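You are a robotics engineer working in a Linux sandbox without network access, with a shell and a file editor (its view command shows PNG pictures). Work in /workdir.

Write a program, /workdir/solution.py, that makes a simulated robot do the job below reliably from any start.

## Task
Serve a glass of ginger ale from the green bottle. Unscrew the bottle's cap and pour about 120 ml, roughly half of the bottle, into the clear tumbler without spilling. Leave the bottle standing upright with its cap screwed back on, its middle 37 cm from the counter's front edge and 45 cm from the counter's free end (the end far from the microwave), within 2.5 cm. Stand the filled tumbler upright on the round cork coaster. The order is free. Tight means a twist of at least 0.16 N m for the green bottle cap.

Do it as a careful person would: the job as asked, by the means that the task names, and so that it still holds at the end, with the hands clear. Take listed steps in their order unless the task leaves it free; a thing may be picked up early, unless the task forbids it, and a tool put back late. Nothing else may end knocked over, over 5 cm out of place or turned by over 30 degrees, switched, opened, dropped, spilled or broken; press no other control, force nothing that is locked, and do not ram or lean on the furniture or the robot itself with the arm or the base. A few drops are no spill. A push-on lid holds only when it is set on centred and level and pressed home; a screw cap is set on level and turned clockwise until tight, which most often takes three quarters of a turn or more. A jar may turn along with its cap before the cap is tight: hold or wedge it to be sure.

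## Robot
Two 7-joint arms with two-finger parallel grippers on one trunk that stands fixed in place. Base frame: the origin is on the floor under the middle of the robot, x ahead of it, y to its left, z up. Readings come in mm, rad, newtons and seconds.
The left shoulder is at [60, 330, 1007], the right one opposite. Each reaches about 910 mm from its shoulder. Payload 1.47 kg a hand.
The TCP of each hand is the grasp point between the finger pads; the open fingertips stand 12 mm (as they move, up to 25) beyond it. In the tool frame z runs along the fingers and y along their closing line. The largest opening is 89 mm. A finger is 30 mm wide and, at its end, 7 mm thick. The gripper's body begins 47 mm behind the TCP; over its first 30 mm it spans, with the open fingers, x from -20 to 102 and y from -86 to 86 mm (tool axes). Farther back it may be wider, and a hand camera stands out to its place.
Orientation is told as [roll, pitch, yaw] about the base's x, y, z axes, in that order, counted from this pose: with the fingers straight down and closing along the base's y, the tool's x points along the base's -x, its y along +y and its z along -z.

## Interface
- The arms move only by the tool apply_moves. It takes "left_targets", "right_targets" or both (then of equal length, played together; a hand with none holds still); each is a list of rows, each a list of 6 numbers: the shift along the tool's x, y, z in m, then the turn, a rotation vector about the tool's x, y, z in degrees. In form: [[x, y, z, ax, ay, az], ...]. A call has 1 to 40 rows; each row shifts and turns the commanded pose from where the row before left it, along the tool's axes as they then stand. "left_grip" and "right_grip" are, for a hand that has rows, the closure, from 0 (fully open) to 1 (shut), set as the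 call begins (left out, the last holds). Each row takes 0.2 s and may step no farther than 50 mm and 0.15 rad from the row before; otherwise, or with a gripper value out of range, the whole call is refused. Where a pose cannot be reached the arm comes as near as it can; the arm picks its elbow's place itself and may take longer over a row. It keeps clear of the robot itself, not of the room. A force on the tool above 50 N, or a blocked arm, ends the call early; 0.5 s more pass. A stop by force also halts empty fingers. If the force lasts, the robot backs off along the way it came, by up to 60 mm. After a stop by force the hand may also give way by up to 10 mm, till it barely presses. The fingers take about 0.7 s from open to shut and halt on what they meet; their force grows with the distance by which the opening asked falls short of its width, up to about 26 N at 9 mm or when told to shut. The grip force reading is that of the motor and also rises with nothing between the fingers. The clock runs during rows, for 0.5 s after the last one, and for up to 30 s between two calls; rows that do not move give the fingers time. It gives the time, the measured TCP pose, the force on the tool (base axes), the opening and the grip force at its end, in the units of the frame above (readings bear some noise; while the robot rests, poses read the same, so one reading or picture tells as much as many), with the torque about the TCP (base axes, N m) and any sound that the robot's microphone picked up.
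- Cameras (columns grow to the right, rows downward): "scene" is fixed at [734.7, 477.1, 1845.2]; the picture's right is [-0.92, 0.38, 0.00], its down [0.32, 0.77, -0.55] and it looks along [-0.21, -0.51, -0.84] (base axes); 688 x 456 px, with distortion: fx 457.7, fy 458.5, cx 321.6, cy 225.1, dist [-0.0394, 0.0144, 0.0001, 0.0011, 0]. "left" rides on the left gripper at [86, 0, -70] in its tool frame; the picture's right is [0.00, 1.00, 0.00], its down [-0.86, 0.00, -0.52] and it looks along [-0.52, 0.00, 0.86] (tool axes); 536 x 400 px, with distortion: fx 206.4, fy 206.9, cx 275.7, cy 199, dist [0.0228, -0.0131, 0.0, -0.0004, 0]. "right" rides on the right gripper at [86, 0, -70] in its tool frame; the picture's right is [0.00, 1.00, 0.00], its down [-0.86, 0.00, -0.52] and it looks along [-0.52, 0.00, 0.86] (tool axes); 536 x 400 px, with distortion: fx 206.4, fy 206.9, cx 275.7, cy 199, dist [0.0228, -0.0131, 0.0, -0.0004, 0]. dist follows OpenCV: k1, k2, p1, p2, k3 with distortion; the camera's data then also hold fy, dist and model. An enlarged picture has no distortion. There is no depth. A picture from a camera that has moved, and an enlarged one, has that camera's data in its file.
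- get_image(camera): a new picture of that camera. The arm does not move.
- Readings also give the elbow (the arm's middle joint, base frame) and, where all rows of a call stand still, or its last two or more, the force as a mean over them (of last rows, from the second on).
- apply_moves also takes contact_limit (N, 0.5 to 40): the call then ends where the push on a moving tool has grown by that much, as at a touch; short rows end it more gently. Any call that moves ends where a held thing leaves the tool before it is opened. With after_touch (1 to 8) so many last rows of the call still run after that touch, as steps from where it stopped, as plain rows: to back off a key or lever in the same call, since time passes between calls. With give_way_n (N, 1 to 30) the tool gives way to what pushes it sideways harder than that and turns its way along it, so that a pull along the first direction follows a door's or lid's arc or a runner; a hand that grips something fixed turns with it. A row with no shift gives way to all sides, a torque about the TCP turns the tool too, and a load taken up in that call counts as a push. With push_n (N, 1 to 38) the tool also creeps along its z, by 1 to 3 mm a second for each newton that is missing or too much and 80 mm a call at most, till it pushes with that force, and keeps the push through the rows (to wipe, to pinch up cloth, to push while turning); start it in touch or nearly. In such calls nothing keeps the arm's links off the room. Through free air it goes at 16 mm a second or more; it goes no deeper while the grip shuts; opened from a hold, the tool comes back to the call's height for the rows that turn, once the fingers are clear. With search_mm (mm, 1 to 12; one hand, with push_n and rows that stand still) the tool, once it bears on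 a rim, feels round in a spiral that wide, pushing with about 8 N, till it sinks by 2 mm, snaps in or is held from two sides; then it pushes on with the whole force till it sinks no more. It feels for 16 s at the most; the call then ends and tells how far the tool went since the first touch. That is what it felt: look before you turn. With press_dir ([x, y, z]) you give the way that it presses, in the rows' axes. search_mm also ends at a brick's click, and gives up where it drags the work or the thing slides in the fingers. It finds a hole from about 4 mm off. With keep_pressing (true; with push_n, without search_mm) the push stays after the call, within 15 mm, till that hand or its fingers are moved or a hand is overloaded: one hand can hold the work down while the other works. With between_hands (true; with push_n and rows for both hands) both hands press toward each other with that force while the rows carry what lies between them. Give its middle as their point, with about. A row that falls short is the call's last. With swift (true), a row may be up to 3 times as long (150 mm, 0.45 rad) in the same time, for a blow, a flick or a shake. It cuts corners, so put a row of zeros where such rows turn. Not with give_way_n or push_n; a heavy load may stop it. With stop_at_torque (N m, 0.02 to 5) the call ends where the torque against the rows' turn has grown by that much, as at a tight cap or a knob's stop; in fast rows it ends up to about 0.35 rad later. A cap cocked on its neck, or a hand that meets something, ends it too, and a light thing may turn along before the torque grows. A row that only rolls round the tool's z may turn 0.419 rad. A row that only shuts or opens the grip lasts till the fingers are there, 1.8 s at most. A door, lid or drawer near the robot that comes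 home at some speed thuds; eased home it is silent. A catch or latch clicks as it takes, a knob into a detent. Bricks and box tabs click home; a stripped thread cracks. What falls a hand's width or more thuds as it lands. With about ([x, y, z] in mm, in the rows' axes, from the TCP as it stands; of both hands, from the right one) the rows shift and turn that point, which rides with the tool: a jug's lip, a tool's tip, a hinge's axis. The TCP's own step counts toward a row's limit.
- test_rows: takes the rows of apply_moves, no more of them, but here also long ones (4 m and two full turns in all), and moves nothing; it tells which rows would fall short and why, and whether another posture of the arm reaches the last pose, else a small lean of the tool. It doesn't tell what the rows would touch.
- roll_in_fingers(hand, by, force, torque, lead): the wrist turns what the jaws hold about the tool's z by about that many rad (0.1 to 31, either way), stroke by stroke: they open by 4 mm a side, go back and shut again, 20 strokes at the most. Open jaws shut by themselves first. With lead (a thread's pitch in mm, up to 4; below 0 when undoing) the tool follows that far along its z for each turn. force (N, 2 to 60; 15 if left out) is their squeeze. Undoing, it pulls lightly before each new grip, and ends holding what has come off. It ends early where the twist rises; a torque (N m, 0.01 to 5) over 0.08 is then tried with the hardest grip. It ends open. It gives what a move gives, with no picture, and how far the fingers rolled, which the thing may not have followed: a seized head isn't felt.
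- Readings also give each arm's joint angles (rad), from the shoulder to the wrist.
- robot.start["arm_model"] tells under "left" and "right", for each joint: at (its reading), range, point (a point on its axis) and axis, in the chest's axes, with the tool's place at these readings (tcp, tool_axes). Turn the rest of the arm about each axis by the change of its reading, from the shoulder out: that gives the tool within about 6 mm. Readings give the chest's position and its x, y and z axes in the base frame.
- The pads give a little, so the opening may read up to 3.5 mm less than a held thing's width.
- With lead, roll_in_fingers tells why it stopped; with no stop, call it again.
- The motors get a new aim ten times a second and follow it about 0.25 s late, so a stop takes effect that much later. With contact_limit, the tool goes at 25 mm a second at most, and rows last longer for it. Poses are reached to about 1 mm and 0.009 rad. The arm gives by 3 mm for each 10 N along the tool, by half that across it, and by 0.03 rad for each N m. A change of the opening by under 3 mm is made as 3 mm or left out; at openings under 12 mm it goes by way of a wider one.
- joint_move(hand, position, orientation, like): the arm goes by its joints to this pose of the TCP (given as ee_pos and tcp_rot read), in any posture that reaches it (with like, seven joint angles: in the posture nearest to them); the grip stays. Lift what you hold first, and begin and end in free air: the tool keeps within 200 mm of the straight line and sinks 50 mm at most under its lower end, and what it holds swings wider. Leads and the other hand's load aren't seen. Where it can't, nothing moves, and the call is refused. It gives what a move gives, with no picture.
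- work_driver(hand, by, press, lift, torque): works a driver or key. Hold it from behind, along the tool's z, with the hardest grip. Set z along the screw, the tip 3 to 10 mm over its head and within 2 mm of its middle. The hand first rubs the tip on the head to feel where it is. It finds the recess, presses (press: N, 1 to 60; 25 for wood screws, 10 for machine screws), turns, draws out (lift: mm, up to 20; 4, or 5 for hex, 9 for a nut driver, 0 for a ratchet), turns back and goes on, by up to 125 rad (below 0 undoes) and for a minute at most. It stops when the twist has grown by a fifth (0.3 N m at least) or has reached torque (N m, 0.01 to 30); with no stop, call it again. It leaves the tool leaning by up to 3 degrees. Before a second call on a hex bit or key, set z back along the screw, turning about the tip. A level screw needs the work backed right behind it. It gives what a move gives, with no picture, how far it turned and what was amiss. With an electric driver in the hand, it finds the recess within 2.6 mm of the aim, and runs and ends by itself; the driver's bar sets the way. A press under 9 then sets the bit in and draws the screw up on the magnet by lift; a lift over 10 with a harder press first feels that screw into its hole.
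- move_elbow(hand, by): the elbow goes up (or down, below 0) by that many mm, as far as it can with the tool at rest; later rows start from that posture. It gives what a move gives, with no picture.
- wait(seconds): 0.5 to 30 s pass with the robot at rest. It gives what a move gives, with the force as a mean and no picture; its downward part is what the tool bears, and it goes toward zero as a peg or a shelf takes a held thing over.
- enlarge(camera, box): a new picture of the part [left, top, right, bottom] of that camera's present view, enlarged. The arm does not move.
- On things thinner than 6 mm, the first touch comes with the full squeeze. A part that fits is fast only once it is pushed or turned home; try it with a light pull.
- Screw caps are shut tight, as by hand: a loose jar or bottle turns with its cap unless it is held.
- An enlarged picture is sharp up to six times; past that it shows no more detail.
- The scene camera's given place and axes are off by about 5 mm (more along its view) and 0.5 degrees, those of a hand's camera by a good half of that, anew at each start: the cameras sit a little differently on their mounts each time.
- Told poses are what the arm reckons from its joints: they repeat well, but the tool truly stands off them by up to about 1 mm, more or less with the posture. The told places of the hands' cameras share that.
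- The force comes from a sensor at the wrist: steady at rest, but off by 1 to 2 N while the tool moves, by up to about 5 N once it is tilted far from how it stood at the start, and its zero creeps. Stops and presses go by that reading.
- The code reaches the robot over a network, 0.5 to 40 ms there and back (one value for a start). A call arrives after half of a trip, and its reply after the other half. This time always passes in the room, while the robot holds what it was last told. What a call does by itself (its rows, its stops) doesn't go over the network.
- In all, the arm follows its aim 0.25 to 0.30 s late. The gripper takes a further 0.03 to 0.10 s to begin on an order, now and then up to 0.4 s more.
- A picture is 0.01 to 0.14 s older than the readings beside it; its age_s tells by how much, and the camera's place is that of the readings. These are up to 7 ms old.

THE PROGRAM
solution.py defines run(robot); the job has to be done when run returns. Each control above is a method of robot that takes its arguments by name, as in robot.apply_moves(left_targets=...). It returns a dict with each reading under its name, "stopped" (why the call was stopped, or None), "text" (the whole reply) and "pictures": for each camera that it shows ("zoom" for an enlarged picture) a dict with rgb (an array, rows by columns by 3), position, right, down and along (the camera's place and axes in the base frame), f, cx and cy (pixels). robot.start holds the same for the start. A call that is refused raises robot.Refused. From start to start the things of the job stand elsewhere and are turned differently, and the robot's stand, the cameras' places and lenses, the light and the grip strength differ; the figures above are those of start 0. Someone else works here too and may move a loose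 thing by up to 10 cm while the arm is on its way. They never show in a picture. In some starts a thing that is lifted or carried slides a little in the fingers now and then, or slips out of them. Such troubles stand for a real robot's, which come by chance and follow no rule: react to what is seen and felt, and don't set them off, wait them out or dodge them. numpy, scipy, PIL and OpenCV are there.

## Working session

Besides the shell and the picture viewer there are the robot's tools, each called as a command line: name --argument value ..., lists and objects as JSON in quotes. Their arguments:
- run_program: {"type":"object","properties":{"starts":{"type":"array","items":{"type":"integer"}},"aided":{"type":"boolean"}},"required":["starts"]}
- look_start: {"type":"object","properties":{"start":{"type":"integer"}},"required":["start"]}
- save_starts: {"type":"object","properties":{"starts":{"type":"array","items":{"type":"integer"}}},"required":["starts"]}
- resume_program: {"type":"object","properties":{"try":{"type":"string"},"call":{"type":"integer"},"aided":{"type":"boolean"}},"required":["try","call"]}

Start 0 reads:
clock: 0.0
left_ee_pos: [460.1, 51.7, 1228.4]
left_tcp_rot: [0.0, -0.001, 0.002]
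left_ft_force: [0.0, 0.0, 0.0]
left_ft_torque: [0.0, 0.0, 0.0]
left_width: 88.8
left_finger_force: 0.1
left_joint angles: [0.424, 0.243, 0.253, 0.965, -0.066, 1.941, -2.494]
left_elbow: [164.2, 269.1, 1278.6]
right_ee_pos: [296.1, -256.6, 1278.7]
right_tcp_rot: [0.0, 0.002, -0.003]
right_ft_force: [0.0, 0.0, 0.0]
right_ft_torque: [0.0, 0.0, 0.0]
right_width: 88.8
right_finger_force: 0.1
right_joint angles: [1.183, -0.579, -0.408, 1.529, -0.26, 2.138, -2.443]
right_elbow: [34.0, -448.9, 1279.0]
chest position: [0.2, 0.0, 1007.0]
chest axes: [[1.0, 0.0, 0.0], [0.0, 1.0, 0.0], [0.0, 0.0, 1.0]]
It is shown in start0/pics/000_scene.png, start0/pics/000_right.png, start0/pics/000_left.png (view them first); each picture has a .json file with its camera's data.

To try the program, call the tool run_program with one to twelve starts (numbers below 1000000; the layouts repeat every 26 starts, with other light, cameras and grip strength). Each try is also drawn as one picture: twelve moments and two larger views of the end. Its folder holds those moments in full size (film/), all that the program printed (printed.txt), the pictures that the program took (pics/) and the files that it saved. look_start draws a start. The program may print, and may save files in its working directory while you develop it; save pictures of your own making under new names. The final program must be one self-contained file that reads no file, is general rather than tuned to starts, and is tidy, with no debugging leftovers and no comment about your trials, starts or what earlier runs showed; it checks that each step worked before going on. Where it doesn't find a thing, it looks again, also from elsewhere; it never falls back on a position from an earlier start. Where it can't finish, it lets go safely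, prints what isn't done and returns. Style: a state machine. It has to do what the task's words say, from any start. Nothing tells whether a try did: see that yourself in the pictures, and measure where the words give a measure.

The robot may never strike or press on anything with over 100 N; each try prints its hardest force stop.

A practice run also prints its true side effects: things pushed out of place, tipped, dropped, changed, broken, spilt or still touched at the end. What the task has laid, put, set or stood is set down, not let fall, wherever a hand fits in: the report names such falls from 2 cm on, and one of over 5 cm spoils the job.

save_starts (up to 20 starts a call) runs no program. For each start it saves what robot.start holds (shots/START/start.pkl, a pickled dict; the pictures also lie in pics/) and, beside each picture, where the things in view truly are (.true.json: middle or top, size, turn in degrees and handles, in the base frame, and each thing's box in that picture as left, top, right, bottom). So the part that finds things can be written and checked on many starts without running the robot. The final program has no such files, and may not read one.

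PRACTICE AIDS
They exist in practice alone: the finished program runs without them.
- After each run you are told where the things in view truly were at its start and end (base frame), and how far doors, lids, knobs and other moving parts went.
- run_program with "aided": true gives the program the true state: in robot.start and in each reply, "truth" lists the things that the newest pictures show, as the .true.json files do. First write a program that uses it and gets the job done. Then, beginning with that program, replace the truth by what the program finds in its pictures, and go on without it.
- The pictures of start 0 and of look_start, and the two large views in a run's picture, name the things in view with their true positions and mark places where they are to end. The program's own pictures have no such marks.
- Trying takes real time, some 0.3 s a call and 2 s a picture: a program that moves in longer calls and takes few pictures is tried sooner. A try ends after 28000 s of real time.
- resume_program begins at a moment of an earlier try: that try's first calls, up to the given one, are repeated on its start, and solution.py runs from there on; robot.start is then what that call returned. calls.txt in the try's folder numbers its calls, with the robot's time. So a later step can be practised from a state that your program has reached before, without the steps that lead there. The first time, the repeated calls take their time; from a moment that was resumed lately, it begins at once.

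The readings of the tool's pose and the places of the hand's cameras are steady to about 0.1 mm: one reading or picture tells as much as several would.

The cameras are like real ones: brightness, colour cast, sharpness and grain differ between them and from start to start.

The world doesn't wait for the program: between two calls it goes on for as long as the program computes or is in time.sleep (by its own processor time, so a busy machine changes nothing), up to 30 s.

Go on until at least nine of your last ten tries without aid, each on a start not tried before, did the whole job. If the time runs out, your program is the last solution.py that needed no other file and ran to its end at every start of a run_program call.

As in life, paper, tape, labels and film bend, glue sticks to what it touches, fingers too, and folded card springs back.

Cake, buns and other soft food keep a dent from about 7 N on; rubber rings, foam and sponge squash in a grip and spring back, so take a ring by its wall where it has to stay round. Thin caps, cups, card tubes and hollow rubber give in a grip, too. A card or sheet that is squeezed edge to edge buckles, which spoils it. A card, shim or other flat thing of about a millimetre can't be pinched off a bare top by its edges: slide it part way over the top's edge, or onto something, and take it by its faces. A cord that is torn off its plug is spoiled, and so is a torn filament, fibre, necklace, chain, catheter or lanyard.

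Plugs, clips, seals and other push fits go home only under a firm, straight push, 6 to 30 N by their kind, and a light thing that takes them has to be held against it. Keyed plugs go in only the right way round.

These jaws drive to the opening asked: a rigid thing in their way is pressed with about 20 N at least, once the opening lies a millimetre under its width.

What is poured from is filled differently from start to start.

```bash
cd /workdir; ls -laR . | head -50; for f in start0/pics/*.json; do echo $f; cat $f; echo; done; nproc; python3 -V; pip list 2>/dev/null
```

```text
.:
total 16
drwxr-xr-x  4 agent agent 4096 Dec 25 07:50 .
drwxr-xr-x 22 root  root  4096 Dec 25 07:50 ..
drwxr-xr-x  2 agent agent 4096 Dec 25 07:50 pics
drwxr-xr-x  3 agent agent 4096 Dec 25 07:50 start0

./pics:
total 8
drwxr-xr-x 2 agent agent 4096 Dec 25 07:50 .
drwxr-xr-x 4 agent agent 4096 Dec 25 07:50 ..

./start0:
total 12
drwxr-xr-x 3 agent agent 4096 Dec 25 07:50 .
drwxr-xr-x 4 agent agent 4096 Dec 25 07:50 ..
drwxr-xr-x 2 agent agent 4096 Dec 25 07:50 pics

./start0/pics:
total 1056
drwxr-xr-x 2 agent agent   4096 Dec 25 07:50 .
drwxr-xr-x 3 agent agent   4096 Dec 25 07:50 ..
-rw-r--r-- 1 agent agent    268 Jan  1  1970 000_left.json
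-rw-r--r-- 1 agent agent 333600 Jan  1  1970 000_left.png
-rw-r--r-- 1 agent agent    270 Jan  1  1970 000_right.json
-rw-r--r-- 1 agent agent 306571 Jan  1  1970 000_right.png
-rw-r--r-- 1 agent agent    273 Jan  1  1970 000_scene.json
-rw-r--r-- 1 agent agent 414935 Jan  1  1970 000_scene.png
start0/pics/000_left.json
{"position": [374.1, 51.4, 1297.7], "right": [-0.0009, 1.0, 0.0011], "down": [0.8555, 0.0002, 0.5178], "along": [0.5178, 0.0014, -0.8555], "f": 206.4, "cx": 275.7, "cy": 199.0, "fy": 206.9, "dist": [0.0228, -0.0131, 0.0, -0.0004, 0], "model": "radial", "age_s": 0.028}
start0/pics/000_right.json
{"position": [210.2, -255.8, 1348.1], "right": [0.0046, 1.0, 0.0005], "down": [0.8569, -0.0041, 0.5156], "along": [0.5156, -0.002, -0.8569], "f": 206.4, "cx": 275.7, "cy": 199.0, "fy": 206.9, "dist": [0.0228, -0.0131, 0.0, -0.0004, 0], "model": "radial", "age_s": 0.044}
start0/pics/000_scene.json
{"position": [734.7, 477.1, 1845.2], "right": [-0.9247, 0.3807, 0.0], "down": [0.318, 0.7725, -0.5496], "along": [-0.2092, -0.5083, -0.8354], "f": 457.7, "cx": 321.6, "cy": 225.1, "fy": 458.5, "dist": [-0.0394, 0.0144, 0.0001, 0.0011, 0], "model": "radial", "age_s": 0.018}
2
Python 3.13.15
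```

View /workdir/start0/pics/000_scene.png

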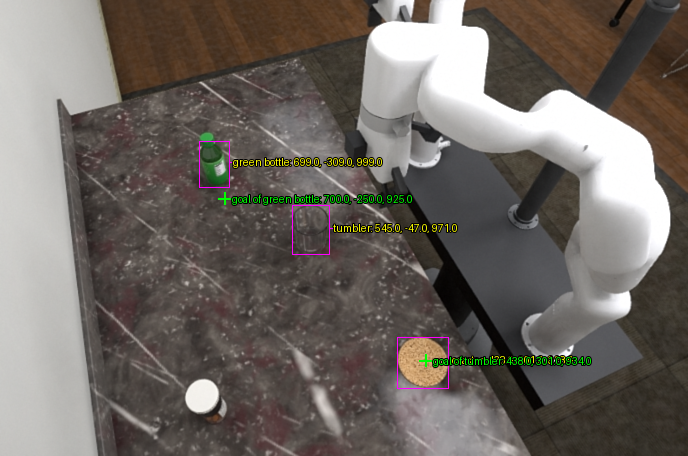

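View /workdir/start0/pics/000_right.png

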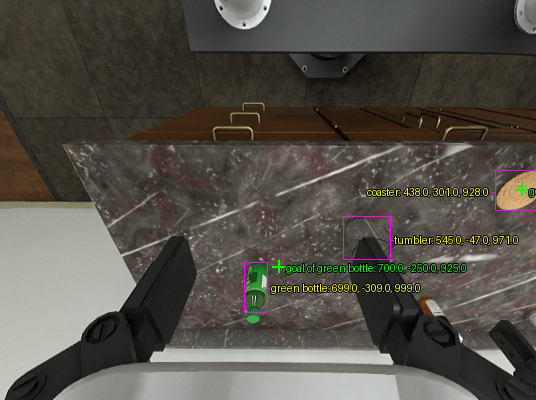

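View /workdir/start0/pics/000_left.png

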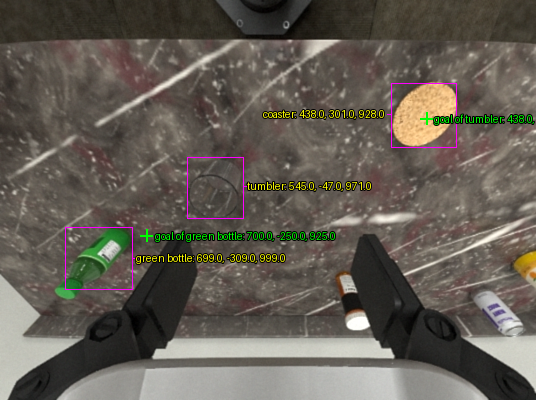

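save_starts --starts '[0,1,2,3,4,5,6,7,8,9,10,11,12,13,14,15,16,17,18,19]'

```text
shots/0: start.pkl, pics/000_scene.true.json, pics/000_right.true.json, pics/000_left.true.json
shots/1: start.pkl, pics/000_scene.true.json, pics/000_right.true.json, pics/000_left.true.json
shots/2: start.pkl, pics/000_scene.true.json, pics/000_right.true.json, pics/000_left.true.json
shots/3: start.pkl, pics/000_scene.true.json, pics/000_right.true.json, pics/000_left.true.json
shots/4: start.pkl, pics/000_scene.true.json, pics/000_right.true.json, pics/000_left.true.json
shots/5: start.pkl, pics/000_scene.true.json, pics/000_right.true.json, pics/000_left.true.json
shots/6: start.pkl, pics/000_scene.true.json, pics/000_right.true.json, pics/000_left.true.json
shots/7: start.pkl, pics/000_scene.true.json, pics/000_right.true.json, pics/000_left.true.json
shots/8: start.pkl, pics/000_scene.true.json, pics/000_right.true.json, pics/000_left.true.json
shots/9: start.pkl, pics/000_scene.true.json, pics/000_right.true.json, pics/000_left.true.json
shots/10: start.pkl, pics/000_scene.true.json, pics/000_right.true.json, pics/000_left.true.json
shots/11: start.pkl, pics/000_scene.true.json, pics/000_right.true.json, pics/000_left.true.json
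shots/12: start.pkl, pics/000_scene.true.json, pics/000_right.true.json, pics/000_left.true.json
shots/13: start.pkl, pics/000_scene.true.json, pics/000_right.true.json, pics/000_left.true.json
shots/14: start.pkl, pics/000_scene.true.json, pics/000_right.true.json, pics/000_left.true.json
shots/15: start.pkl, pics/000_scene.true.json, pics/000_right.true.json, pics/000_left.true.json
shots/16: start.pkl, pics/000_scene.true.json, pics/000_right.true.json, pics/000_left.true.json
shots/17: start.pkl, pics/000_scene.true.json, pics/000_right.true.json, pics/000_left.true.json
shots/18: start.pkl, pics/000_scene.true.json, pics/000_right.true.json, pics/000_left.true.json
shots/19: start.pkl, pics/000_scene.true.json, pics/000_right.true.json, pics/000_left.true.json
```

save_starts --starts '[20,21,22,23,24,25,26,27,28,29,30,31,32,33,34,35,36,37,38,39]'

```text
shots/20: start.pkl, pics/000_scene.true.json, pics/000_right.true.json, pics/000_left.true.json
shots/21: start.pkl, pics/000_scene.true.json, pics/000_right.true.json, pics/000_left.true.json
shots/22: start.pkl, pics/000_scene.true.json, pics/000_right.true.json, pics/000_left.true.json
shots/23: start.pkl, pics/000_scene.true.json, pics/000_right.true.json, pics/000_left.true.json
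shots/24: start.pkl, pics/000_scene.true.json, pics/000_right.true.json, pics/000_left.true.json
shots/25: start.pkl, pics/000_scene.true.json, pics/000_right.true.json, pics/000_left.true.json
shots/26: start.pkl, pics/000_scene.true.json, pics/000_right.true.json, pics/000_left.true.json
shots/27: start.pkl, pics/000_scene.true.json, pics/000_right.true.json, pics/000_left.true.json
shots/28: start.pkl, pics/000_scene.true.json, pics/000_right.true.json, pics/000_left.true.json
shots/29: start.pkl, pics/000_scene.true.json, pics/000_right.true.json, pics/000_left.true.json
shots/30: start.pkl, pics/000_scene.true.json, pics/000_right.true.json, pics/000_left.true.json
shots/31: start.pkl, pics/000_scene.true.json, pics/000_right.true.json, pics/000_left.true.json
shots/32: start.pkl, pics/000_scene.true.json, pics/000_right.true.json, pics/000_left.true.json
shots/33: start.pkl, pics/000_scene.true.json, pics/000_right.true.json, pics/000_left.true.json
shots/34: start.pkl, pics/000_scene.true.json, pics/000_right.true.json, pics/000_left.true.json
shots/35: start.pkl, pics/000_scene.true.json, pics/000_right.true.json, pics/000_left.true.json
shots/36: start.pkl, pics/000_scene.true.json, pics/000_right.true.json, pics/000_left.true.json
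shots/37: start.pkl, pics/000_scene.true.json, pics/000_right.true.json, pics/000_left.true.json
shots/38: start.pkl, pics/000_scene.true.json, pics/000_right.true.json, pics/000_left.true.json
shots/39: start.pkl, pics/000_scene.true.json, pics/000_right.true.json, pics/000_left.true.json
```

```bash
cd /workdir; ls shots/0 shots/0/pics; cat shots/0/pics/000_scene.true.json; echo; cat shots/0/pics/000_left.true.json; python3 -c "
import pickle
d=pickle.load(open('shots/0/start.pkl','rb'))
for k,v in d.items():
    if k=='pictures':
        for c,p in v.items(): print(c,{a:(b if a!='rgb' else b.shape) for a,b in p.items()})
    else: print(k,v)
"; python3 -c "import cv2,scipy,numpy,PIL;print(cv2.__version__,scipy.__version__,numpy.__version__)"; python3 -c "import matplotlib" ; free -g
```

```text
shots/0:
pics
start.pkl

shots/0/pics:
000_left.json
000_left.png
000_left.true.json
000_right.json
000_right.png
000_right.true.json
000_scene.json
000_scene.png
000_scene.true.json
{"time_s": 0.0, "things": [{"name": "green bottle", "centre": [699.0, -309.0, 999.0], "size": [54.0, 54.0, 149.0], "yaw": -24.0, "tilt": 0, "foot_top_z": [925.0, 1074.0], "box": [199, 141, 229, 187]}, {"name": "tumbler", "centre": [545.0, -47.0, 971.0], "size": [80.0, 78.0, 92.0], "yaw": 110.0, "tilt": 0, "foot_top_z": [925.0, 1017.0], "box": [292, 205, 329, 254]}, {"name": "counter top", "top": [685.0, -30.0, 925.0], "size": [670.0, 1300.0], "yaw": 0.0}, {"name": "coaster", "centre": [438.0, 301.0, 928.0], "size": [100.0, 100.0, 6.0], "yaw": -22.0, "tilt": 0, "foot_top_z": [925.0, 931.0], "box": [397, 337, 448, 388]}]}
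{"time_s": 0.0, "things": [{"name": "green bottle", "centre": [699.0, -309.0, 999.0], "size": [54.0, 54.0, 149.0], "yaw": -24.0, "tilt": 0, "foot_top_z": [925.0, 1074.0], "box": [65, 227, 132, 289]}, {"name": "tumbler", "centre": [545.0, -47.0, 971.0], "size": [80.0, 78.0, 92.0], "yaw": 110.0, "tilt": 0, "foot_top_z": [925.0, 1017.0], "box": [187, 157, 243, 218]}, {"name": "counter top", "top": [685.0, -30.0, 925.0], "size": [670.0, 1300.0], "yaw": 0.0}, {"name": "coaster", "centre": [438.0, 301.0, 928.0], "size": [100.0, 100.0, 6.0], "yaw": -22.0, "tilt": 0, "foot_top_z": [925.0, 931.0], "box": [391, 83, 456, 147]}]}stopped None
text clock: 0.0
left_ee_pos: [460.1, 51.7, 1228.4]
left_tcp_rot: [0.0, -0.001, 0.002]
left_ft_force: [0.0, 0.0, 0.0]
left_ft_torque: [0.0, 0.0, 0.0]
left_width: 88.8
left_finger_force: 0.1
left_joint angles: [0.424, 0.243, 0.253, 0.965, -0.066, 1.941, -2.494]
left_elbow: [164.2, 269.1, 1278.6]
right_ee_pos: [296.1, -256.6, 1278.7]
right_tcp_rot: [0.0, 0.002, -0.003]
right_ft_force: [0.0, 0.0, 0.0]
right_ft_torque: [0.0, 0.0, 0.0]
right_width: 88.8
right_finger_force: 0.1
right_joint angles: [1.183, -0.579, -0.408, 1.529, -0.26, 2.138, -2.443]
right_elbow: [34.0, -448.9, 1279.0]
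chest position: [0.2, 0.0, 1007.0]
chest axes: [[1.0, 0.0, 0.0], [0.0, 1.0, 0.0], [0.0, 0.0, 1.0]]
clock 0.0
left_ee_pos [460.1, 51.7, 1228.4]
left_tcp_rot [0.0, -0.001, 0.002]
left_ft_force [0.0, 0.0, 0.0]
left_ft_torque [0.0, 0.0, 0.0]
left_width 88.8
left_finger_force 0.1
left_joint angles [0.424, 0.243, 0.253, 0.965, -0.066, 1.941, -2.494]
left_elbow [164.2, 269.1, 1278.6]
right_ee_pos [296.1, -256.6, 1278.7]
right_tcp_rot [0.0, 0.002, -0.003]
right_ft_force [0.0, 0.0, 0.0]
right_ft_torque [0.0, 0.0, 0.0]
right_width 88.8
right_finger_force 0.1
right_joint angles [1.183, -0.579, -0.408, 1.529, -0.26, 2.138, -2.443]
right_elbow [34.0, -448.9, 1279.0]
chest position [0.2, 0.0, 1007.0]
chest axes [[1.0, 0.0, 0.0], [0.0, 1.0, 0.0], [0.0, 0.0, 1.0]]
scene {'position': array([ 734.7,  477.1, 1845.2]), 'right': array([-0.9247,  0.3807,  0.    ]), 'down': array([ 0.318 ,  0.7725, -0.5496]), 'along': array([-0.2092, -0.5083, -0.8354]), 'f': 457.7, 'cx': 321.6, 'cy': 225.1, 'fy': 458.5, 'dist': array([-0.0394,  0.0144,  0.0001,  0.0011,  0.    ]), 'model': 'radial', 'age_s': 0.018, 'rgb': (456, 688, 3)}
right {'position': array([ 210.2, -255.8, 1348.1]), 'right': array([4.6e-03, 1.0e+00, 5.0e-04]), 'down': array([ 0.8569, -0.0041,  0.5156]), 'along': array([ 0.5156, -0.002 , -0.8569]), 'f': 206.4, 'cx': 275.7, 'cy': 199.0, 'fy': 206.9, 'dist': array([ 0.0228, -0.0131,  0.    , -0.0004,  0.    ]), 'model': 'radial', 'age_s': 0.044, 'rgb': (400, 536, 3)}
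left {'position': array([ 374.1,   51.4, 1297.7]), 'right': array([-9.0e-04,  1.0e+00,  1.1e-03]), 'down': array([8.555e-01, 2.000e-04, 5.178e-01]), 'along': array([ 0.5178,  0.0014, -0.8555]), 'f': 206.4, 'cx': 275.7, 'cy': 199.0, 'fy': 206.9, 'dist': array([ 0.0228, -0.0131,  0.    , -0.0004,  0.    ]), 'model': 'radial', 'age_s': 0.028, 'rgb': (400, 536, 3)}
arm_model {'left': {'at': [0.42429, 0.24225, 0.25255, 0.96552, -0.06562, 1.93993, -2.49425], 'range': [[-3.05433, 3.05433], [-2.02458, 2.05949], [-3.05433, 3.05433], [-0.05236, 3.15905], [-3.05433, 3.05433], [-1.65806, 3.10669], [-3.05433, 3.05433]], 'point': [[60.0, 330.0, 0.0], [60.0, 330.0, 0.0], [124.0, 301.1, 284.4], [163.6, 268.8, 272.3], [399.2, 97.2, 468.1], [399.2, 97.2, 468.1], [460.0, 51.5, 371.2]], 'axis': [[0.0, 0.0, -1.0], [0.4117, 0.9113, 0.0], [-0.2186, 0.0987, -0.9708], [0.6197, 0.7825, -0.0599], [-0.7442, 0.5617, -0.3614], [0.6021, 0.7984, 0.0011], [-0.0011, -0.0006, 1.0]], 'slides': [False, False, False, False, False, False, False], 'tcp': [460.2, 51.6, 221.4], 'tool_axes': [[-1.0, -0.0013, -0.0011], [-0.0013, 1.0, 0.0006], [0.0011, 0.0006, -1.0]]}, 'right': {'at': [1.18316, -0.57893, -0.40841, 1.52943, -0.25918, 2.1382, -2.44311], 'range': [[-3.05433, 3.05433], [-2.02458, 2.05949], [-3.05433, 3.05433], [-0.05236, 3.15905], [-3.05433, 3.05433], [-1.65806, 3.10669], [-3.05433, 3.05433]], 'point': [[60.0, -330.0, 0.0], [60.0, -330.0, 0.0], [-0.6, -478.4, 245.3], [33.9, -448.9, 271.6], [238.1, -305.1, 518.5], [238.1, -305.1, 518.5], [296.3, -256.5, 421.4]], 'axis': [[0.0, 0.0, 1.0], [-0.9258, 0.3781, 0.0], [-0.2068, -0.5065, 0.8371], [-0.724, 0.6547, 0.2173], [0.649, 0.5396, 0.5363], [-0.6398, 0.7685, 0.001], [-0.0017, -0.0001, -1.0]], 'slides': [False, False, False, False, False, False, False], 'tcp':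 [296.1, -256.5, 271.6], 'tool_axes': [[-1.0, 0.0042, 0.0017], [0.0042, 1.0, -0.0001], [-0.0017, -0.0001, -1.0]]}}
4.12.0 1.16.1 2.3.5
               total        used        free      shared  buff/cache   available
Mem:               3           0           3           0           0           3
Swap:              0           0           0Traceback (most recent call last):
  File "<string>", line 1, in <module>
    import matplotlib
ModuleNotFoundError: No module named 'matplotlib'
```

```bash
cd /workdir; python3 -c "
import pickle,json,numpy as np
for s in range(40):
    d=pickle.load(open(f'shots/{s}/start.pkl','rb'))
    T={}
    for c in ['scene','left','right']:
        for t in json.load(open(f'shots/{s}/pics/000_{c}.true.json'))['things']:
            T.setdefault(t['name'],t)
    print(s,' | '.join(f\"{n[:7]} {[int(x) for x in t.get('centre',t.get('top'))]} {[int(x) for x in t['size']]} {int(t['yaw']) if 'top' in t else ''}\" for n,t in sorted(T.items())))
for s in range(40):
    d=pickle.load(open(f'shots/{s}/start.pkl','rb'))
    p=d['pictures']
    print(s,d['left_ee_pos'],d['right_ee_pos'],d['chest position'],p['scene']['position'],p['scene']['along'],p['scene']['f'],p['scene']['rgb'].shape,p['left']['f'],p['left']['rgb'].shape)
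"

```

```text
0 coaster [438, 301, 928] [100, 100, 6]  | counter [685, -30, 925] [670, 1300] 0 | green b [699, -309, 999] [54, 54, 149]  | tumbler [545, -47, 971] [80, 78, 92] 
1 coaster [467, 244, 928] [100, 100, 6]  | counter [735, 120, 925] [670, 1300] 0 | green b [748, -195, 999] [54, 54, 149]  | tumbler [544, -180, 971] [80, 78, 92] 
2 coaster [498, 3, 928] [100, 100, 6]  | counter [735, 120, 925] [670, 1300] 0 | green b [714, -432, 999] [54, 54, 149]  | tumbler [730, -322, 971] [80, 78, 92] 
3 coaster [413, 54, 928] [100, 100, 6]  | counter [685, 370, 925] [670, 1300] 0 | green b [815, -49, 999] [54, 54, 149]  | tumbler [698, 22, 971] [80, 78, 92] 
4 coaster [758, 186, 928] [100, 100, 6]  | counter [735, 70, 925] [670, 1300] 0 | green b [707, -15, 999] [54, 54, 149]  | green b [707, -15, 1070] [30, 30, 15]  | tumbler [462, -91, 971] [80, 78, 92] 
5 coaster [524, 177, 928] [100, 100, 6]  | counter [685, -30, 925] [670, 1300] 0 | green b [903, -285, 999] [54, 54, 149]  | tumbler [601, -78, 971] [80, 78, 92] 
6 coaster [440, -31, 928] [100, 100, 6]  | counter [735, 120, 925] [670, 1300] 0 | green b [684, -417, 999] [54, 54, 149]  | tumbler [538, -206, 971] [80, 78, 92] 
7 coaster [453, 173, 928] [100, 100, 6]  | counter [685, 70, 925] [670, 1300] 0 | green b [671, -59, 999] [54, 54, 149]  | green b [671, -59, 1070] [30, 30, 15]  | tumbler [441, -198, 971] [80, 78, 92] 
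8 coaster [504, -36, 928] [100, 100, 6]  | counter [735, 70, 925] [670, 1300] 0 | green b [697, -233, 999] [54, 54, 149]  | green b [697, -233, 1070] [30, 30, 15]  | tumbler [659, -7, 971] [80, 78, 92] 
9 coaster [552, 142, 928] [100, 100, 6]  | counter [735, 120, 925] [670, 1300] 0 | green b [780, -115, 999] [54, 54, 149]  | tumbler [468, -92, 971] [80, 78, 92] 
10 coaster [559, 141, 928] [100, 100, 6]  | counter [685, 120, 925] [670, 1300] 0 | green b [629, -288, 999] [54, 54, 149]  | green b [629, -288, 1070] [30, 30, 15]  | tumbler [373, -148, 971] [80, 78, 92] 
11 coaster [648, 219, 928] [100, 100, 6]  | counter [735, 320, 925] [670, 1300] 0 | green b [845, -167, 999] [54, 54, 149]  | tumbler [604, 12, 971] [80, 78, 92] 
12 coaster [386, 220, 928] [100, 100, 6]  | counter [685, 70, 925] [670, 1300] 0 | green b [816, -112, 999] [54, 54, 149]  | tumbler [570, 135, 971] [80, 78, 92] 
13 coaster [723, 191, 928] [100, 100, 6]  | counter [735, 120, 925] [670, 1300] 0 | green b [736, -147, 999] [54, 54, 149]  | tumbler [579, 65, 971] [80, 78, 92] 
14 coaster [524, 162, 928] [100, 100, 6]  | counter [735, 120, 925] [670, 1300] 0 | green b [729, -221, 999] [54, 54, 149]  | tumbler [597, -29, 971] [80, 78, 92] 
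15 coaster [476, 158, 928] [100, 100, 6]  | counter [685, -30, 925] [670, 1300] 0 | green b [756, -174, 999] [54, 54, 149]  | tumbler [624, -145, 971] [80, 78, 92] 
16 coaster [801, 101, 928] [100, 100, 6]  | counter [735, 120, 925] [670, 1300] 0 | green b [897, -240, 999] [54, 54, 149]  | tumbler [559, -178, 971] [80, 78, 92] 
17 coaster [621, 38, 928] [100, 100, 6]  | counter [735, 120, 925] [670, 1300] 0 | green b [690, -135, 999] [54, 54, 149]  | tumbler [604, -241, 971] [80, 78, 92] 
18 coaster [531, 310, 928] [100, 100, 6]  | counter [685, 70, 925] [670, 1300] 0 | green b [628, -244, 999] [54, 54, 149]  | green b [628, -244, 1070] [30, 30, 15]  | tumbler [645, -40, 971] [80, 78, 92] 
19 coaster [610, -159, 928] [100, 100, 6]  | counter [735, 70, 925] [670, 1300] 0 | green b [775, -333, 999] [54, 54, 149]  | tumbler [588, -300, 971] [80, 78, 92] 
20 coaster [585, 54, 928] [100, 100, 6]  | counter [685, 170, 925] [670, 1300] 0 | green b [709, -214, 999] [54, 54, 149]  | green b [709, -214, 1070] [30, 30, 15]  | tumbler [481, 203, 971] [80, 78, 92] 
21 coaster [594, 491, 928] [100, 100, 6]  | counter [735, 120, 925] [670, 1300] 0 | green b [651, 67, 999] [54, 54, 149]  | green b [651, 67, 1070] [30, 30, 15]  | tumbler [478, -116, 971] [80, 78, 92] 
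22 coaster [436, 189, 928] [100, 100, 6]  | counter [685, 120, 925] [670, 1300] 0 | green b [555, -312, 999] [54, 54, 149]  | green b [555, -312, 1070] [30, 30, 15]  | pill bo [810, 200, 1044] [54, 54, 11]  | tumbler [505, -199, 971] [80, 78, 92] 
23 coaster [382, 223, 928] [100, 100, 6]  | counter [685, -30, 925] [670, 1300] 0 | green b [746, -278, 999] [54, 54, 149]  | tumbler [494, -226, 971] [80, 78, 92] 
24 coaster [395, 112, 928] [100, 100, 6]  | counter [685, -30, 925] [670, 1300] 0 | green b [683, -244, 999] [54, 54, 149]  | tumbler [729, -44, 971] [80, 78, 92] 
25 coaster [523, 283, 928] [100, 100, 6]  | counter [685, 70, 925] [670, 1300] 0 | green b [785, -201, 999] [54, 54, 149]  | green b [785, -201, 1070] [30, 30, 15]  | tumbler [479, -198, 971] [80, 78, 92] 
26 coaster [438, 301, 928] [100, 100, 6]  | counter [685, -30, 925] [670, 1300] 0 | green b [699, -309, 999] [54, 54, 149]  | tumbler [545, -47, 971] [80, 78, 92] 
27 coaster [467, 244, 928] [100, 100, 6]  | counter [735, 120, 925] [670, 1300] 0 | green b [748, -195, 999] [54, 54, 149]  | tumbler [544, -180, 971] [80, 78, 92] 
28 coaster [498, 3, 928] [100, 100, 6]  | counter [735, 120, 925] [670, 1300] 0 | green b [714, -432, 999] [54, 54, 149]  | tumbler [730, -322, 971] [80, 78, 92] 
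29 coaster [413, 54, 928] [100, 100, 6]  | counter [685, 370, 925] [670, 1300] 0 | green b [815, -49, 999] [54, 54, 149]  | tumbler [698, 22, 971] [80, 78, 92] 
30 coaster [758, 186, 928] [100, 100, 6]  | counter [735, 70, 925] [670, 1300] 0 | green b [707, -15, 999] [54, 54, 149]  | green b [707, -15, 1070] [30, 30, 15]  | tumbler [462, -91, 971] [80, 78, 92] 
31 coaster [524, 177, 928] [100, 100, 6]  | counter [685, -30, 925] [670, 1300] 0 | green b [903, -285, 999] [54, 54, 149]  | tumbler [601, -78, 971] [80, 78, 92] 
32 coaster [440, -31, 928] [100, 100, 6]  | counter [735, 120, 925] [670, 1300] 0 | green b [684, -417, 999] [54, 54, 149]  | tumbler [538, -206, 971] [80, 78, 92] 
33 coaster [453, 173, 928] [100, 100, 6]  | counter [685, 70, 925] [670, 1300] 0 | green b [671, -59, 999] [54, 54, 149]  | green b [671, -59, 1070] [30, 30, 15]  | tumbler [441, -198, 971] [80, 78, 92] 
34 coaster [504, -36, 928] [100, 100, 6]  | counter [735, 70, 925] [670, 1300] 0 | green b [697, -233, 999] [54, 54, 149]  | green b [697, -233, 1070] [30, 30, 15]  | tumbler [659, -7, 971] [80, 78, 92] 
35 coaster [552, 142, 928] [100, 100, 6]  | counter [735, 120, 925] [670, 1300] 0 | green b [780, -115, 999] [54, 54, 149]  | tumbler [468, -92, 971] [80, 78, 92] 
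36 coaster [559, 141, 928] [100, 100, 6]  | counter [685, 120, 925] [670, 1300] 0 | green b [629, -288, 999] [54, 54, 149]  | green b [629, -288, 1070] [30, 30, 15]  | tumbler [373, -148, 971] [80, 78, 92] 
37 coaster [648, 219, 928] [100, 100, 6]  | counter [735, 320, 925] [670, 1300] 0 | green b [845, -167, 999] [54, 54, 149]  | tumbler [604, 12, 971] [80, 78, 92] 
38 coaster [386, 220, 928] [100, 100, 6]  | counter [685, 70, 925] [670, 1300] 0 | green b [816, -112, 999] [54, 54, 149]  | tumbler [570, 135, 971] [80, 78, 92] 
39 coaster [723, 191, 928] [100, 100, 6]  | counter [735, 120, 925] [670, 1300] 0 | green b [736, -147, 999] [54, 54, 149]  | green b [736, -147, 1070] [30, 30, 15]  | tumbler [579, 65, 971] [80, 78, 92] 
0 [460.1, 51.7, 1228.4] [296.1, -256.6, 1278.7] [0.2, 0.0, 1007.0] [ 734.7  477.1 1845.2] [-0.2092 -0.5083 -0.8354] 457.7 (456, 688, 3) 206.4 (400, 536, 3)
1 [307.1, 91.9, 1289.5] [310.7, -239.0, 1228.5] [0.1, -0.1, 1007.0] [ 769.5 -609.1 1595.5] [-0.3549  0.701  -0.6186] 547.5 (456, 688, 3) 206.4 (400, 536, 3)
2 [462.5, 4.2, 1227.7] [224.3, -695.4, 1228.1] [0.1, 0.1, 1007.1] [ 926.8   91.2 1884.6] [-0.4984 -0.3363 -0.7991] 483.1 (456, 688, 3) 206.4 (400, 536, 3)
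3 [363.9, 144.5, 1227.8] [375.7, -109.7, 1227.7] [-0.2, -0.2, 1007.1] [ 697.8  571.4 1710.8] [-0.1398 -0.6829 -0.717 ] 612.6 (456, 688, 3) 206.4 (400, 536, 3)
4 [359.2, 156.3, 1249.0] [284.3, -146.7, 1282.5] [-0.2, 0.2, 1006.9] [ 926.2  538.3 1748.7] [-0.3827 -0.5525 -0.7405] 432.4 (456, 688, 3) 206.4 (400, 536, 3)
5 [316.2, 51.1, 1228.1] [254.3, -195.0, 1316.7] [0.0, 0.0, 1007.0] [ 434.7 1001.3 1755.5] [ 0.0896 -0.8415 -0.5328] 612.6 (456, 688, 3) 206.4 (400, 536, 3)
6 [319.8, -15.7, 1258.7] [292.8, -358.6, 1298.3] [0.1, 0.1, 1007.0] [ 571.8  293.7 1805.4] [-0.1499 -0.5631 -0.8126] 539.4 (456, 688, 3) 206.4 (400, 536, 3)
7 [377.2, 106.2, 1228.2] [347.5, -179.5, 1228.3] [-0.2, -0.0, 1007.0] [ 859.5  713.5 1948.5] [-0.3569 -0.6056 -0.7112] 612.6 (456, 688, 3) 206.4 (400, 536, 3)
8 [459.9, 53.5, 1228.0] [304.9, -245.6, 1270.1] [-0.1, -0.1, 1006.8] [ 338. -535. 1725.] [ 0.3267  0.619  -0.7142] 612.6 (456, 688, 3) 206.4 (400, 536, 3)
9 [364.9, 143.8, 1228.0] [291.9, -131.4, 1295.3] [0.0, -0.0, 1007.1] [ 765.7  670.5 1559.3] [-0.2802 -0.7946 -0.5386] 513.0 (456, 688, 3) 206.4 (400, 536, 3)
10 [462.6, 12.6, 1227.9] [235.8, -216.8, 1310.8] [0.0, 0.0, 1007.0] [ 301.6 -774.9 1592.2] [ 0.1386  0.8207 -0.5543] 612.6 (456, 688, 3) 206.4 (400, 536, 3)
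11 [375.8, 110.3, 1227.8] [344.7, -611.7, 1228.1] [0.0, 0.0, 1007.1] [ 772.  -755.5 1903.7] [-0.2967  0.5824 -0.7568] 612.6 (456, 688, 3) 206.4 (400, 536, 3)
12 [358.3, 157.7, 1260.4] [356.1, -164.8, 1228.0] [0.1, -0.1, 1006.8] [ 710.3  553.5 1797.6] [-0.2428 -0.5741 -0.7819] 557.2 (456, 688, 3) 206.4 (400, 536, 3)
13 [358.0, 158.2, 1258.0] [286.9, -141.8, 1280.0] [0.0, -0.3, 1007.0] [ 205.7  679.8 1562. ] [ 0.4369 -0.7588 -0.4831] 612.6 (456, 688, 3) 206.4 (400, 536, 3)
14 [315.5, 55.8, 1228.2] [311.9, -641.6, 1227.7] [-0.2, -0.0, 1006.9] [ 585.8  461.9 1802. ] [-0.1103 -0.5505 -0.8275] 512.0 (456, 688, 3) 206.4 (400, 536, 3)
15 [383.4, 80.8, 1228.0] [316.4, -230.4, 1228.8] [0.1, -0.1, 1007.0] [ 801.9  576.  1602.6] [-0.3816 -0.7016 -0.6018] 528.2 (456, 688, 3) 206.4 (400, 536, 3)
16 [375.4, 111.5, 1227.7] [260.9, -185.9, 1320.9] [0.0, 0.0, 1006.9] [ 602.6  506.4 1796.5] [-0.0262 -0.6353 -0.7718] 533.5 (456, 688, 3) 206.4 (400, 536, 3)
17 [312.8, 72.1, 1264.0] [266.6, -177.1, 1329.7] [-0.1, 0.0, 1007.1] [ 291.2 -750.3 1521.4] [ 0.3087  0.817  -0.487 ] 612.6 (456, 688, 3) 206.4 (400, 536, 3)
18 [305.6, 95.3, 1299.2] [272.1, -170.1, 1310.7] [-0.1, -0.1, 1007.0] [ 550.7 1443.8 1906.6] [-0.0549 -0.8588 -0.5094] 612.6 (456, 688, 3) 206.4 (400, 536, 3)
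19 [460.7, 38.8, 1227.7] [299.1, -353.1, 1278.8] [-0.2, -0.1, 1007.1] [ 938.2  385.2 1565.7] [-0.4514 -0.7177 -0.5303] 566.3 (456, 688, 3) 206.4 (400, 536, 3)
20 [291.2, 133.9, 1302.1] [345.2, -184.1, 1265.6] [-0.1, -0.0, 1007.1] [ 644.6 -618.8 1663.9] [-0.1758  0.751  -0.6365] 495.1 (456, 688, 3) 206.4 (400, 536, 3)
21 [335.5, 202.5, 1228.0] [363.2, -146.2, 1251.0] [0.1, -0.1, 1007.1] [ 803.3  868.7 1658.5] [-0.3054 -0.7039 -0.6413] 402.7 (456, 688, 3) 206.4 (400, 536, 3)
22 [459.1, 56.1, 1228.1] [236.9, -215.1, 1323.1] [-0.0, -0.1, 1007.0] [ 619.4 -925.2 1936.8] [-0.1462  0.7126 -0.6862] 612.6 (456, 688, 3) 206.4 (400, 536, 3)
23 [316.4, 50.2, 1250.3] [274.9, -279.4, 1251.0] [0.1, 0.0, 1007.0] [ 718.7  663.9 1665.1] [-0.3359 -0.7105 -0.6183] 498.6 (456, 688, 3) 206.4 (400, 536, 3)
24 [378.9, 98.4, 1228.2] [229.6, -568.9, 1316.5] [-0.1, -0.1, 1007.1] [ 431.6 -933.  1696.9] [-0.0289  0.8368 -0.5468] 612.6 (456, 688, 3) 206.4 (400, 536, 3)
25 [458.6, 57.3, 1228.0] [317.3, -228.9, 1294.5] [0.1, -0.1, 1006.9] [ 549.9  778.6 1559.7] [-0.0919 -0.8327 -0.5461] 446.8 (456, 688, 3) 206.4 (400, 536, 3)
26 [313.4, 68.7, 1279.7] [253.0, -195.7, 1307.3] [0.0, -0.1, 1006.9] [ 660.1  651.1 1721.4] [-0.2712 -0.6415 -0.7176] 446.7 (456, 688, 3) 206.4 (400, 536, 3)
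27 [310.6, 77.4, 1291.6] [322.7, -221.4, 1228.2] [0.0, -0.1, 1007.0] [ 701.2  508.7 1799.2] [-0.2621 -0.5453 -0.7962] 478.1 (456, 688, 3) 206.4 (400, 536, 3)
28 [461.1, 44.7, 1228.5] [180.5, -597.6, 1310.8] [-0.1, 0.1, 1006.8] [ 831.3  312.8 1802.4] [-0.4109 -0.5657 -0.715 ] 449.3 (456, 688, 3) 206.4 (400, 536, 3)
29 [343.1, 189.1, 1228.1] [361.6, -149.9, 1227.9] [-0.1, 0.0, 1007.0] [ 865.6 -549.5 1598.7] [-0.3834  0.7066 -0.5948] 612.6 (456, 688, 3) 206.4 (400, 536, 3)
30 [306.7, 92.1, 1291.9] [366.3, -137.5, 1228.0] [-0.0, -0.0, 1007.1] [ 737.  -500.2 1788.5] [-0.2119  0.5913 -0.7781] 612.6 (456, 688, 3) 206.4 (400, 536, 3)
31 [307.6, 89.3, 1264.2] [266.7, -177.9, 1315.9] [-0.0, -0.1, 1007.1] [ 872.2  583.7 1685. ] [-0.3343 -0.6857 -0.6466] 523.3 (456, 688, 3) 206.4 (400, 536, 3)
32 [462.7, -7.5, 1228.1] [268.2, -285.4, 1274.5] [-0.0, 0.0, 1007.0] [  736.  -1155.9  1774. ] [-0.1957  0.8061 -0.5585] 612.6 (456, 688, 3) 206.4 (400, 536, 3)
33 [375.9, 109.2, 1228.0] [347.8, -179.8, 1256.8] [0.0, 0.1, 1007.1] [ 805.1 -475.7 1683.7] [-0.4686  0.506  -0.7242] 545.3 (456, 688, 3) 206.4 (400, 536, 3)
34 [313.5, 66.0, 1276.0] [336.3, -201.0, 1227.8] [-0.1, -0.2, 1006.9] [ 869.1  655.5 1840.2] [-0.3261 -0.6709 -0.666 ] 612.6 (456, 688, 3) 206.4 (400, 536, 3)
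35 [303.7, 103.8, 1273.0] [349.3, -176.9, 1270.2] [-0.1, 0.1, 1007.0] [ 954.7  727.8 1938. ] [-0.3542 -0.622  -0.6983] 612.6 (456, 688, 3) 206.4 (400, 536, 3)
36 [462.6, 24.0, 1228.2] [286.8, -266.5, 1297.5] [0.1, -0.0, 1007.0] [ 357.2 -759.1 1626.8] [ 0.2028  0.7811 -0.5905] 612.6 (456, 688, 3) 206.4 (400, 536, 3)
37 [297.9, 117.5, 1261.1] [360.2, -155.3, 1228.6] [-0.0, -0.0, 1007.0] [ 954.4  889.7 1853. ] [-0.2929 -0.7004 -0.6508] 612.6 (456, 688, 3) 206.4 (400, 536, 3)
38 [285.3, 145.6, 1320.5] [353.3, -602.8, 1228.1] [-0.0, -0.0, 1007.1] [ 777.5 -735.3 1875.2] [-0.3375  0.6051 -0.7211] 572.7 (456, 688, 3) 206.4 (400, 536, 3)
39 [304.4, 98.4, 1279.9] [344.8, -186.1, 1228.4] [-0.1, 0.2, 1006.9] [ 966.4  492.7 1690.1] [-0.431  -0.5269 -0.7325] 486.6 (456, 688, 3) 206.4 (400, 536, 3)
```

```bash
cd /workdir; mkdir -p my; python3 -c "
import pickle,json,numpy as np,cv2
for k in range(3):
  ims=[]
  for s in range(k*9,k*9+9):
    d=pickle.load(open(f'shots/{s}/start.pkl','rb'))
    im=cv2.resize(d['pictures']['scene']['rgb'][:,:,::-1].copy(),(640,424))
    cv2.putText(im,str(s),(5,25),0,0.8,(0,255,255),2)
    ims.append(im)
  cv2.imwrite(f'my/sheet{k}.png',np.vstack([np.hstack(ims[i*3:i*3+3]) for i in range(3)]))
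"

```

```text
(no output)
```

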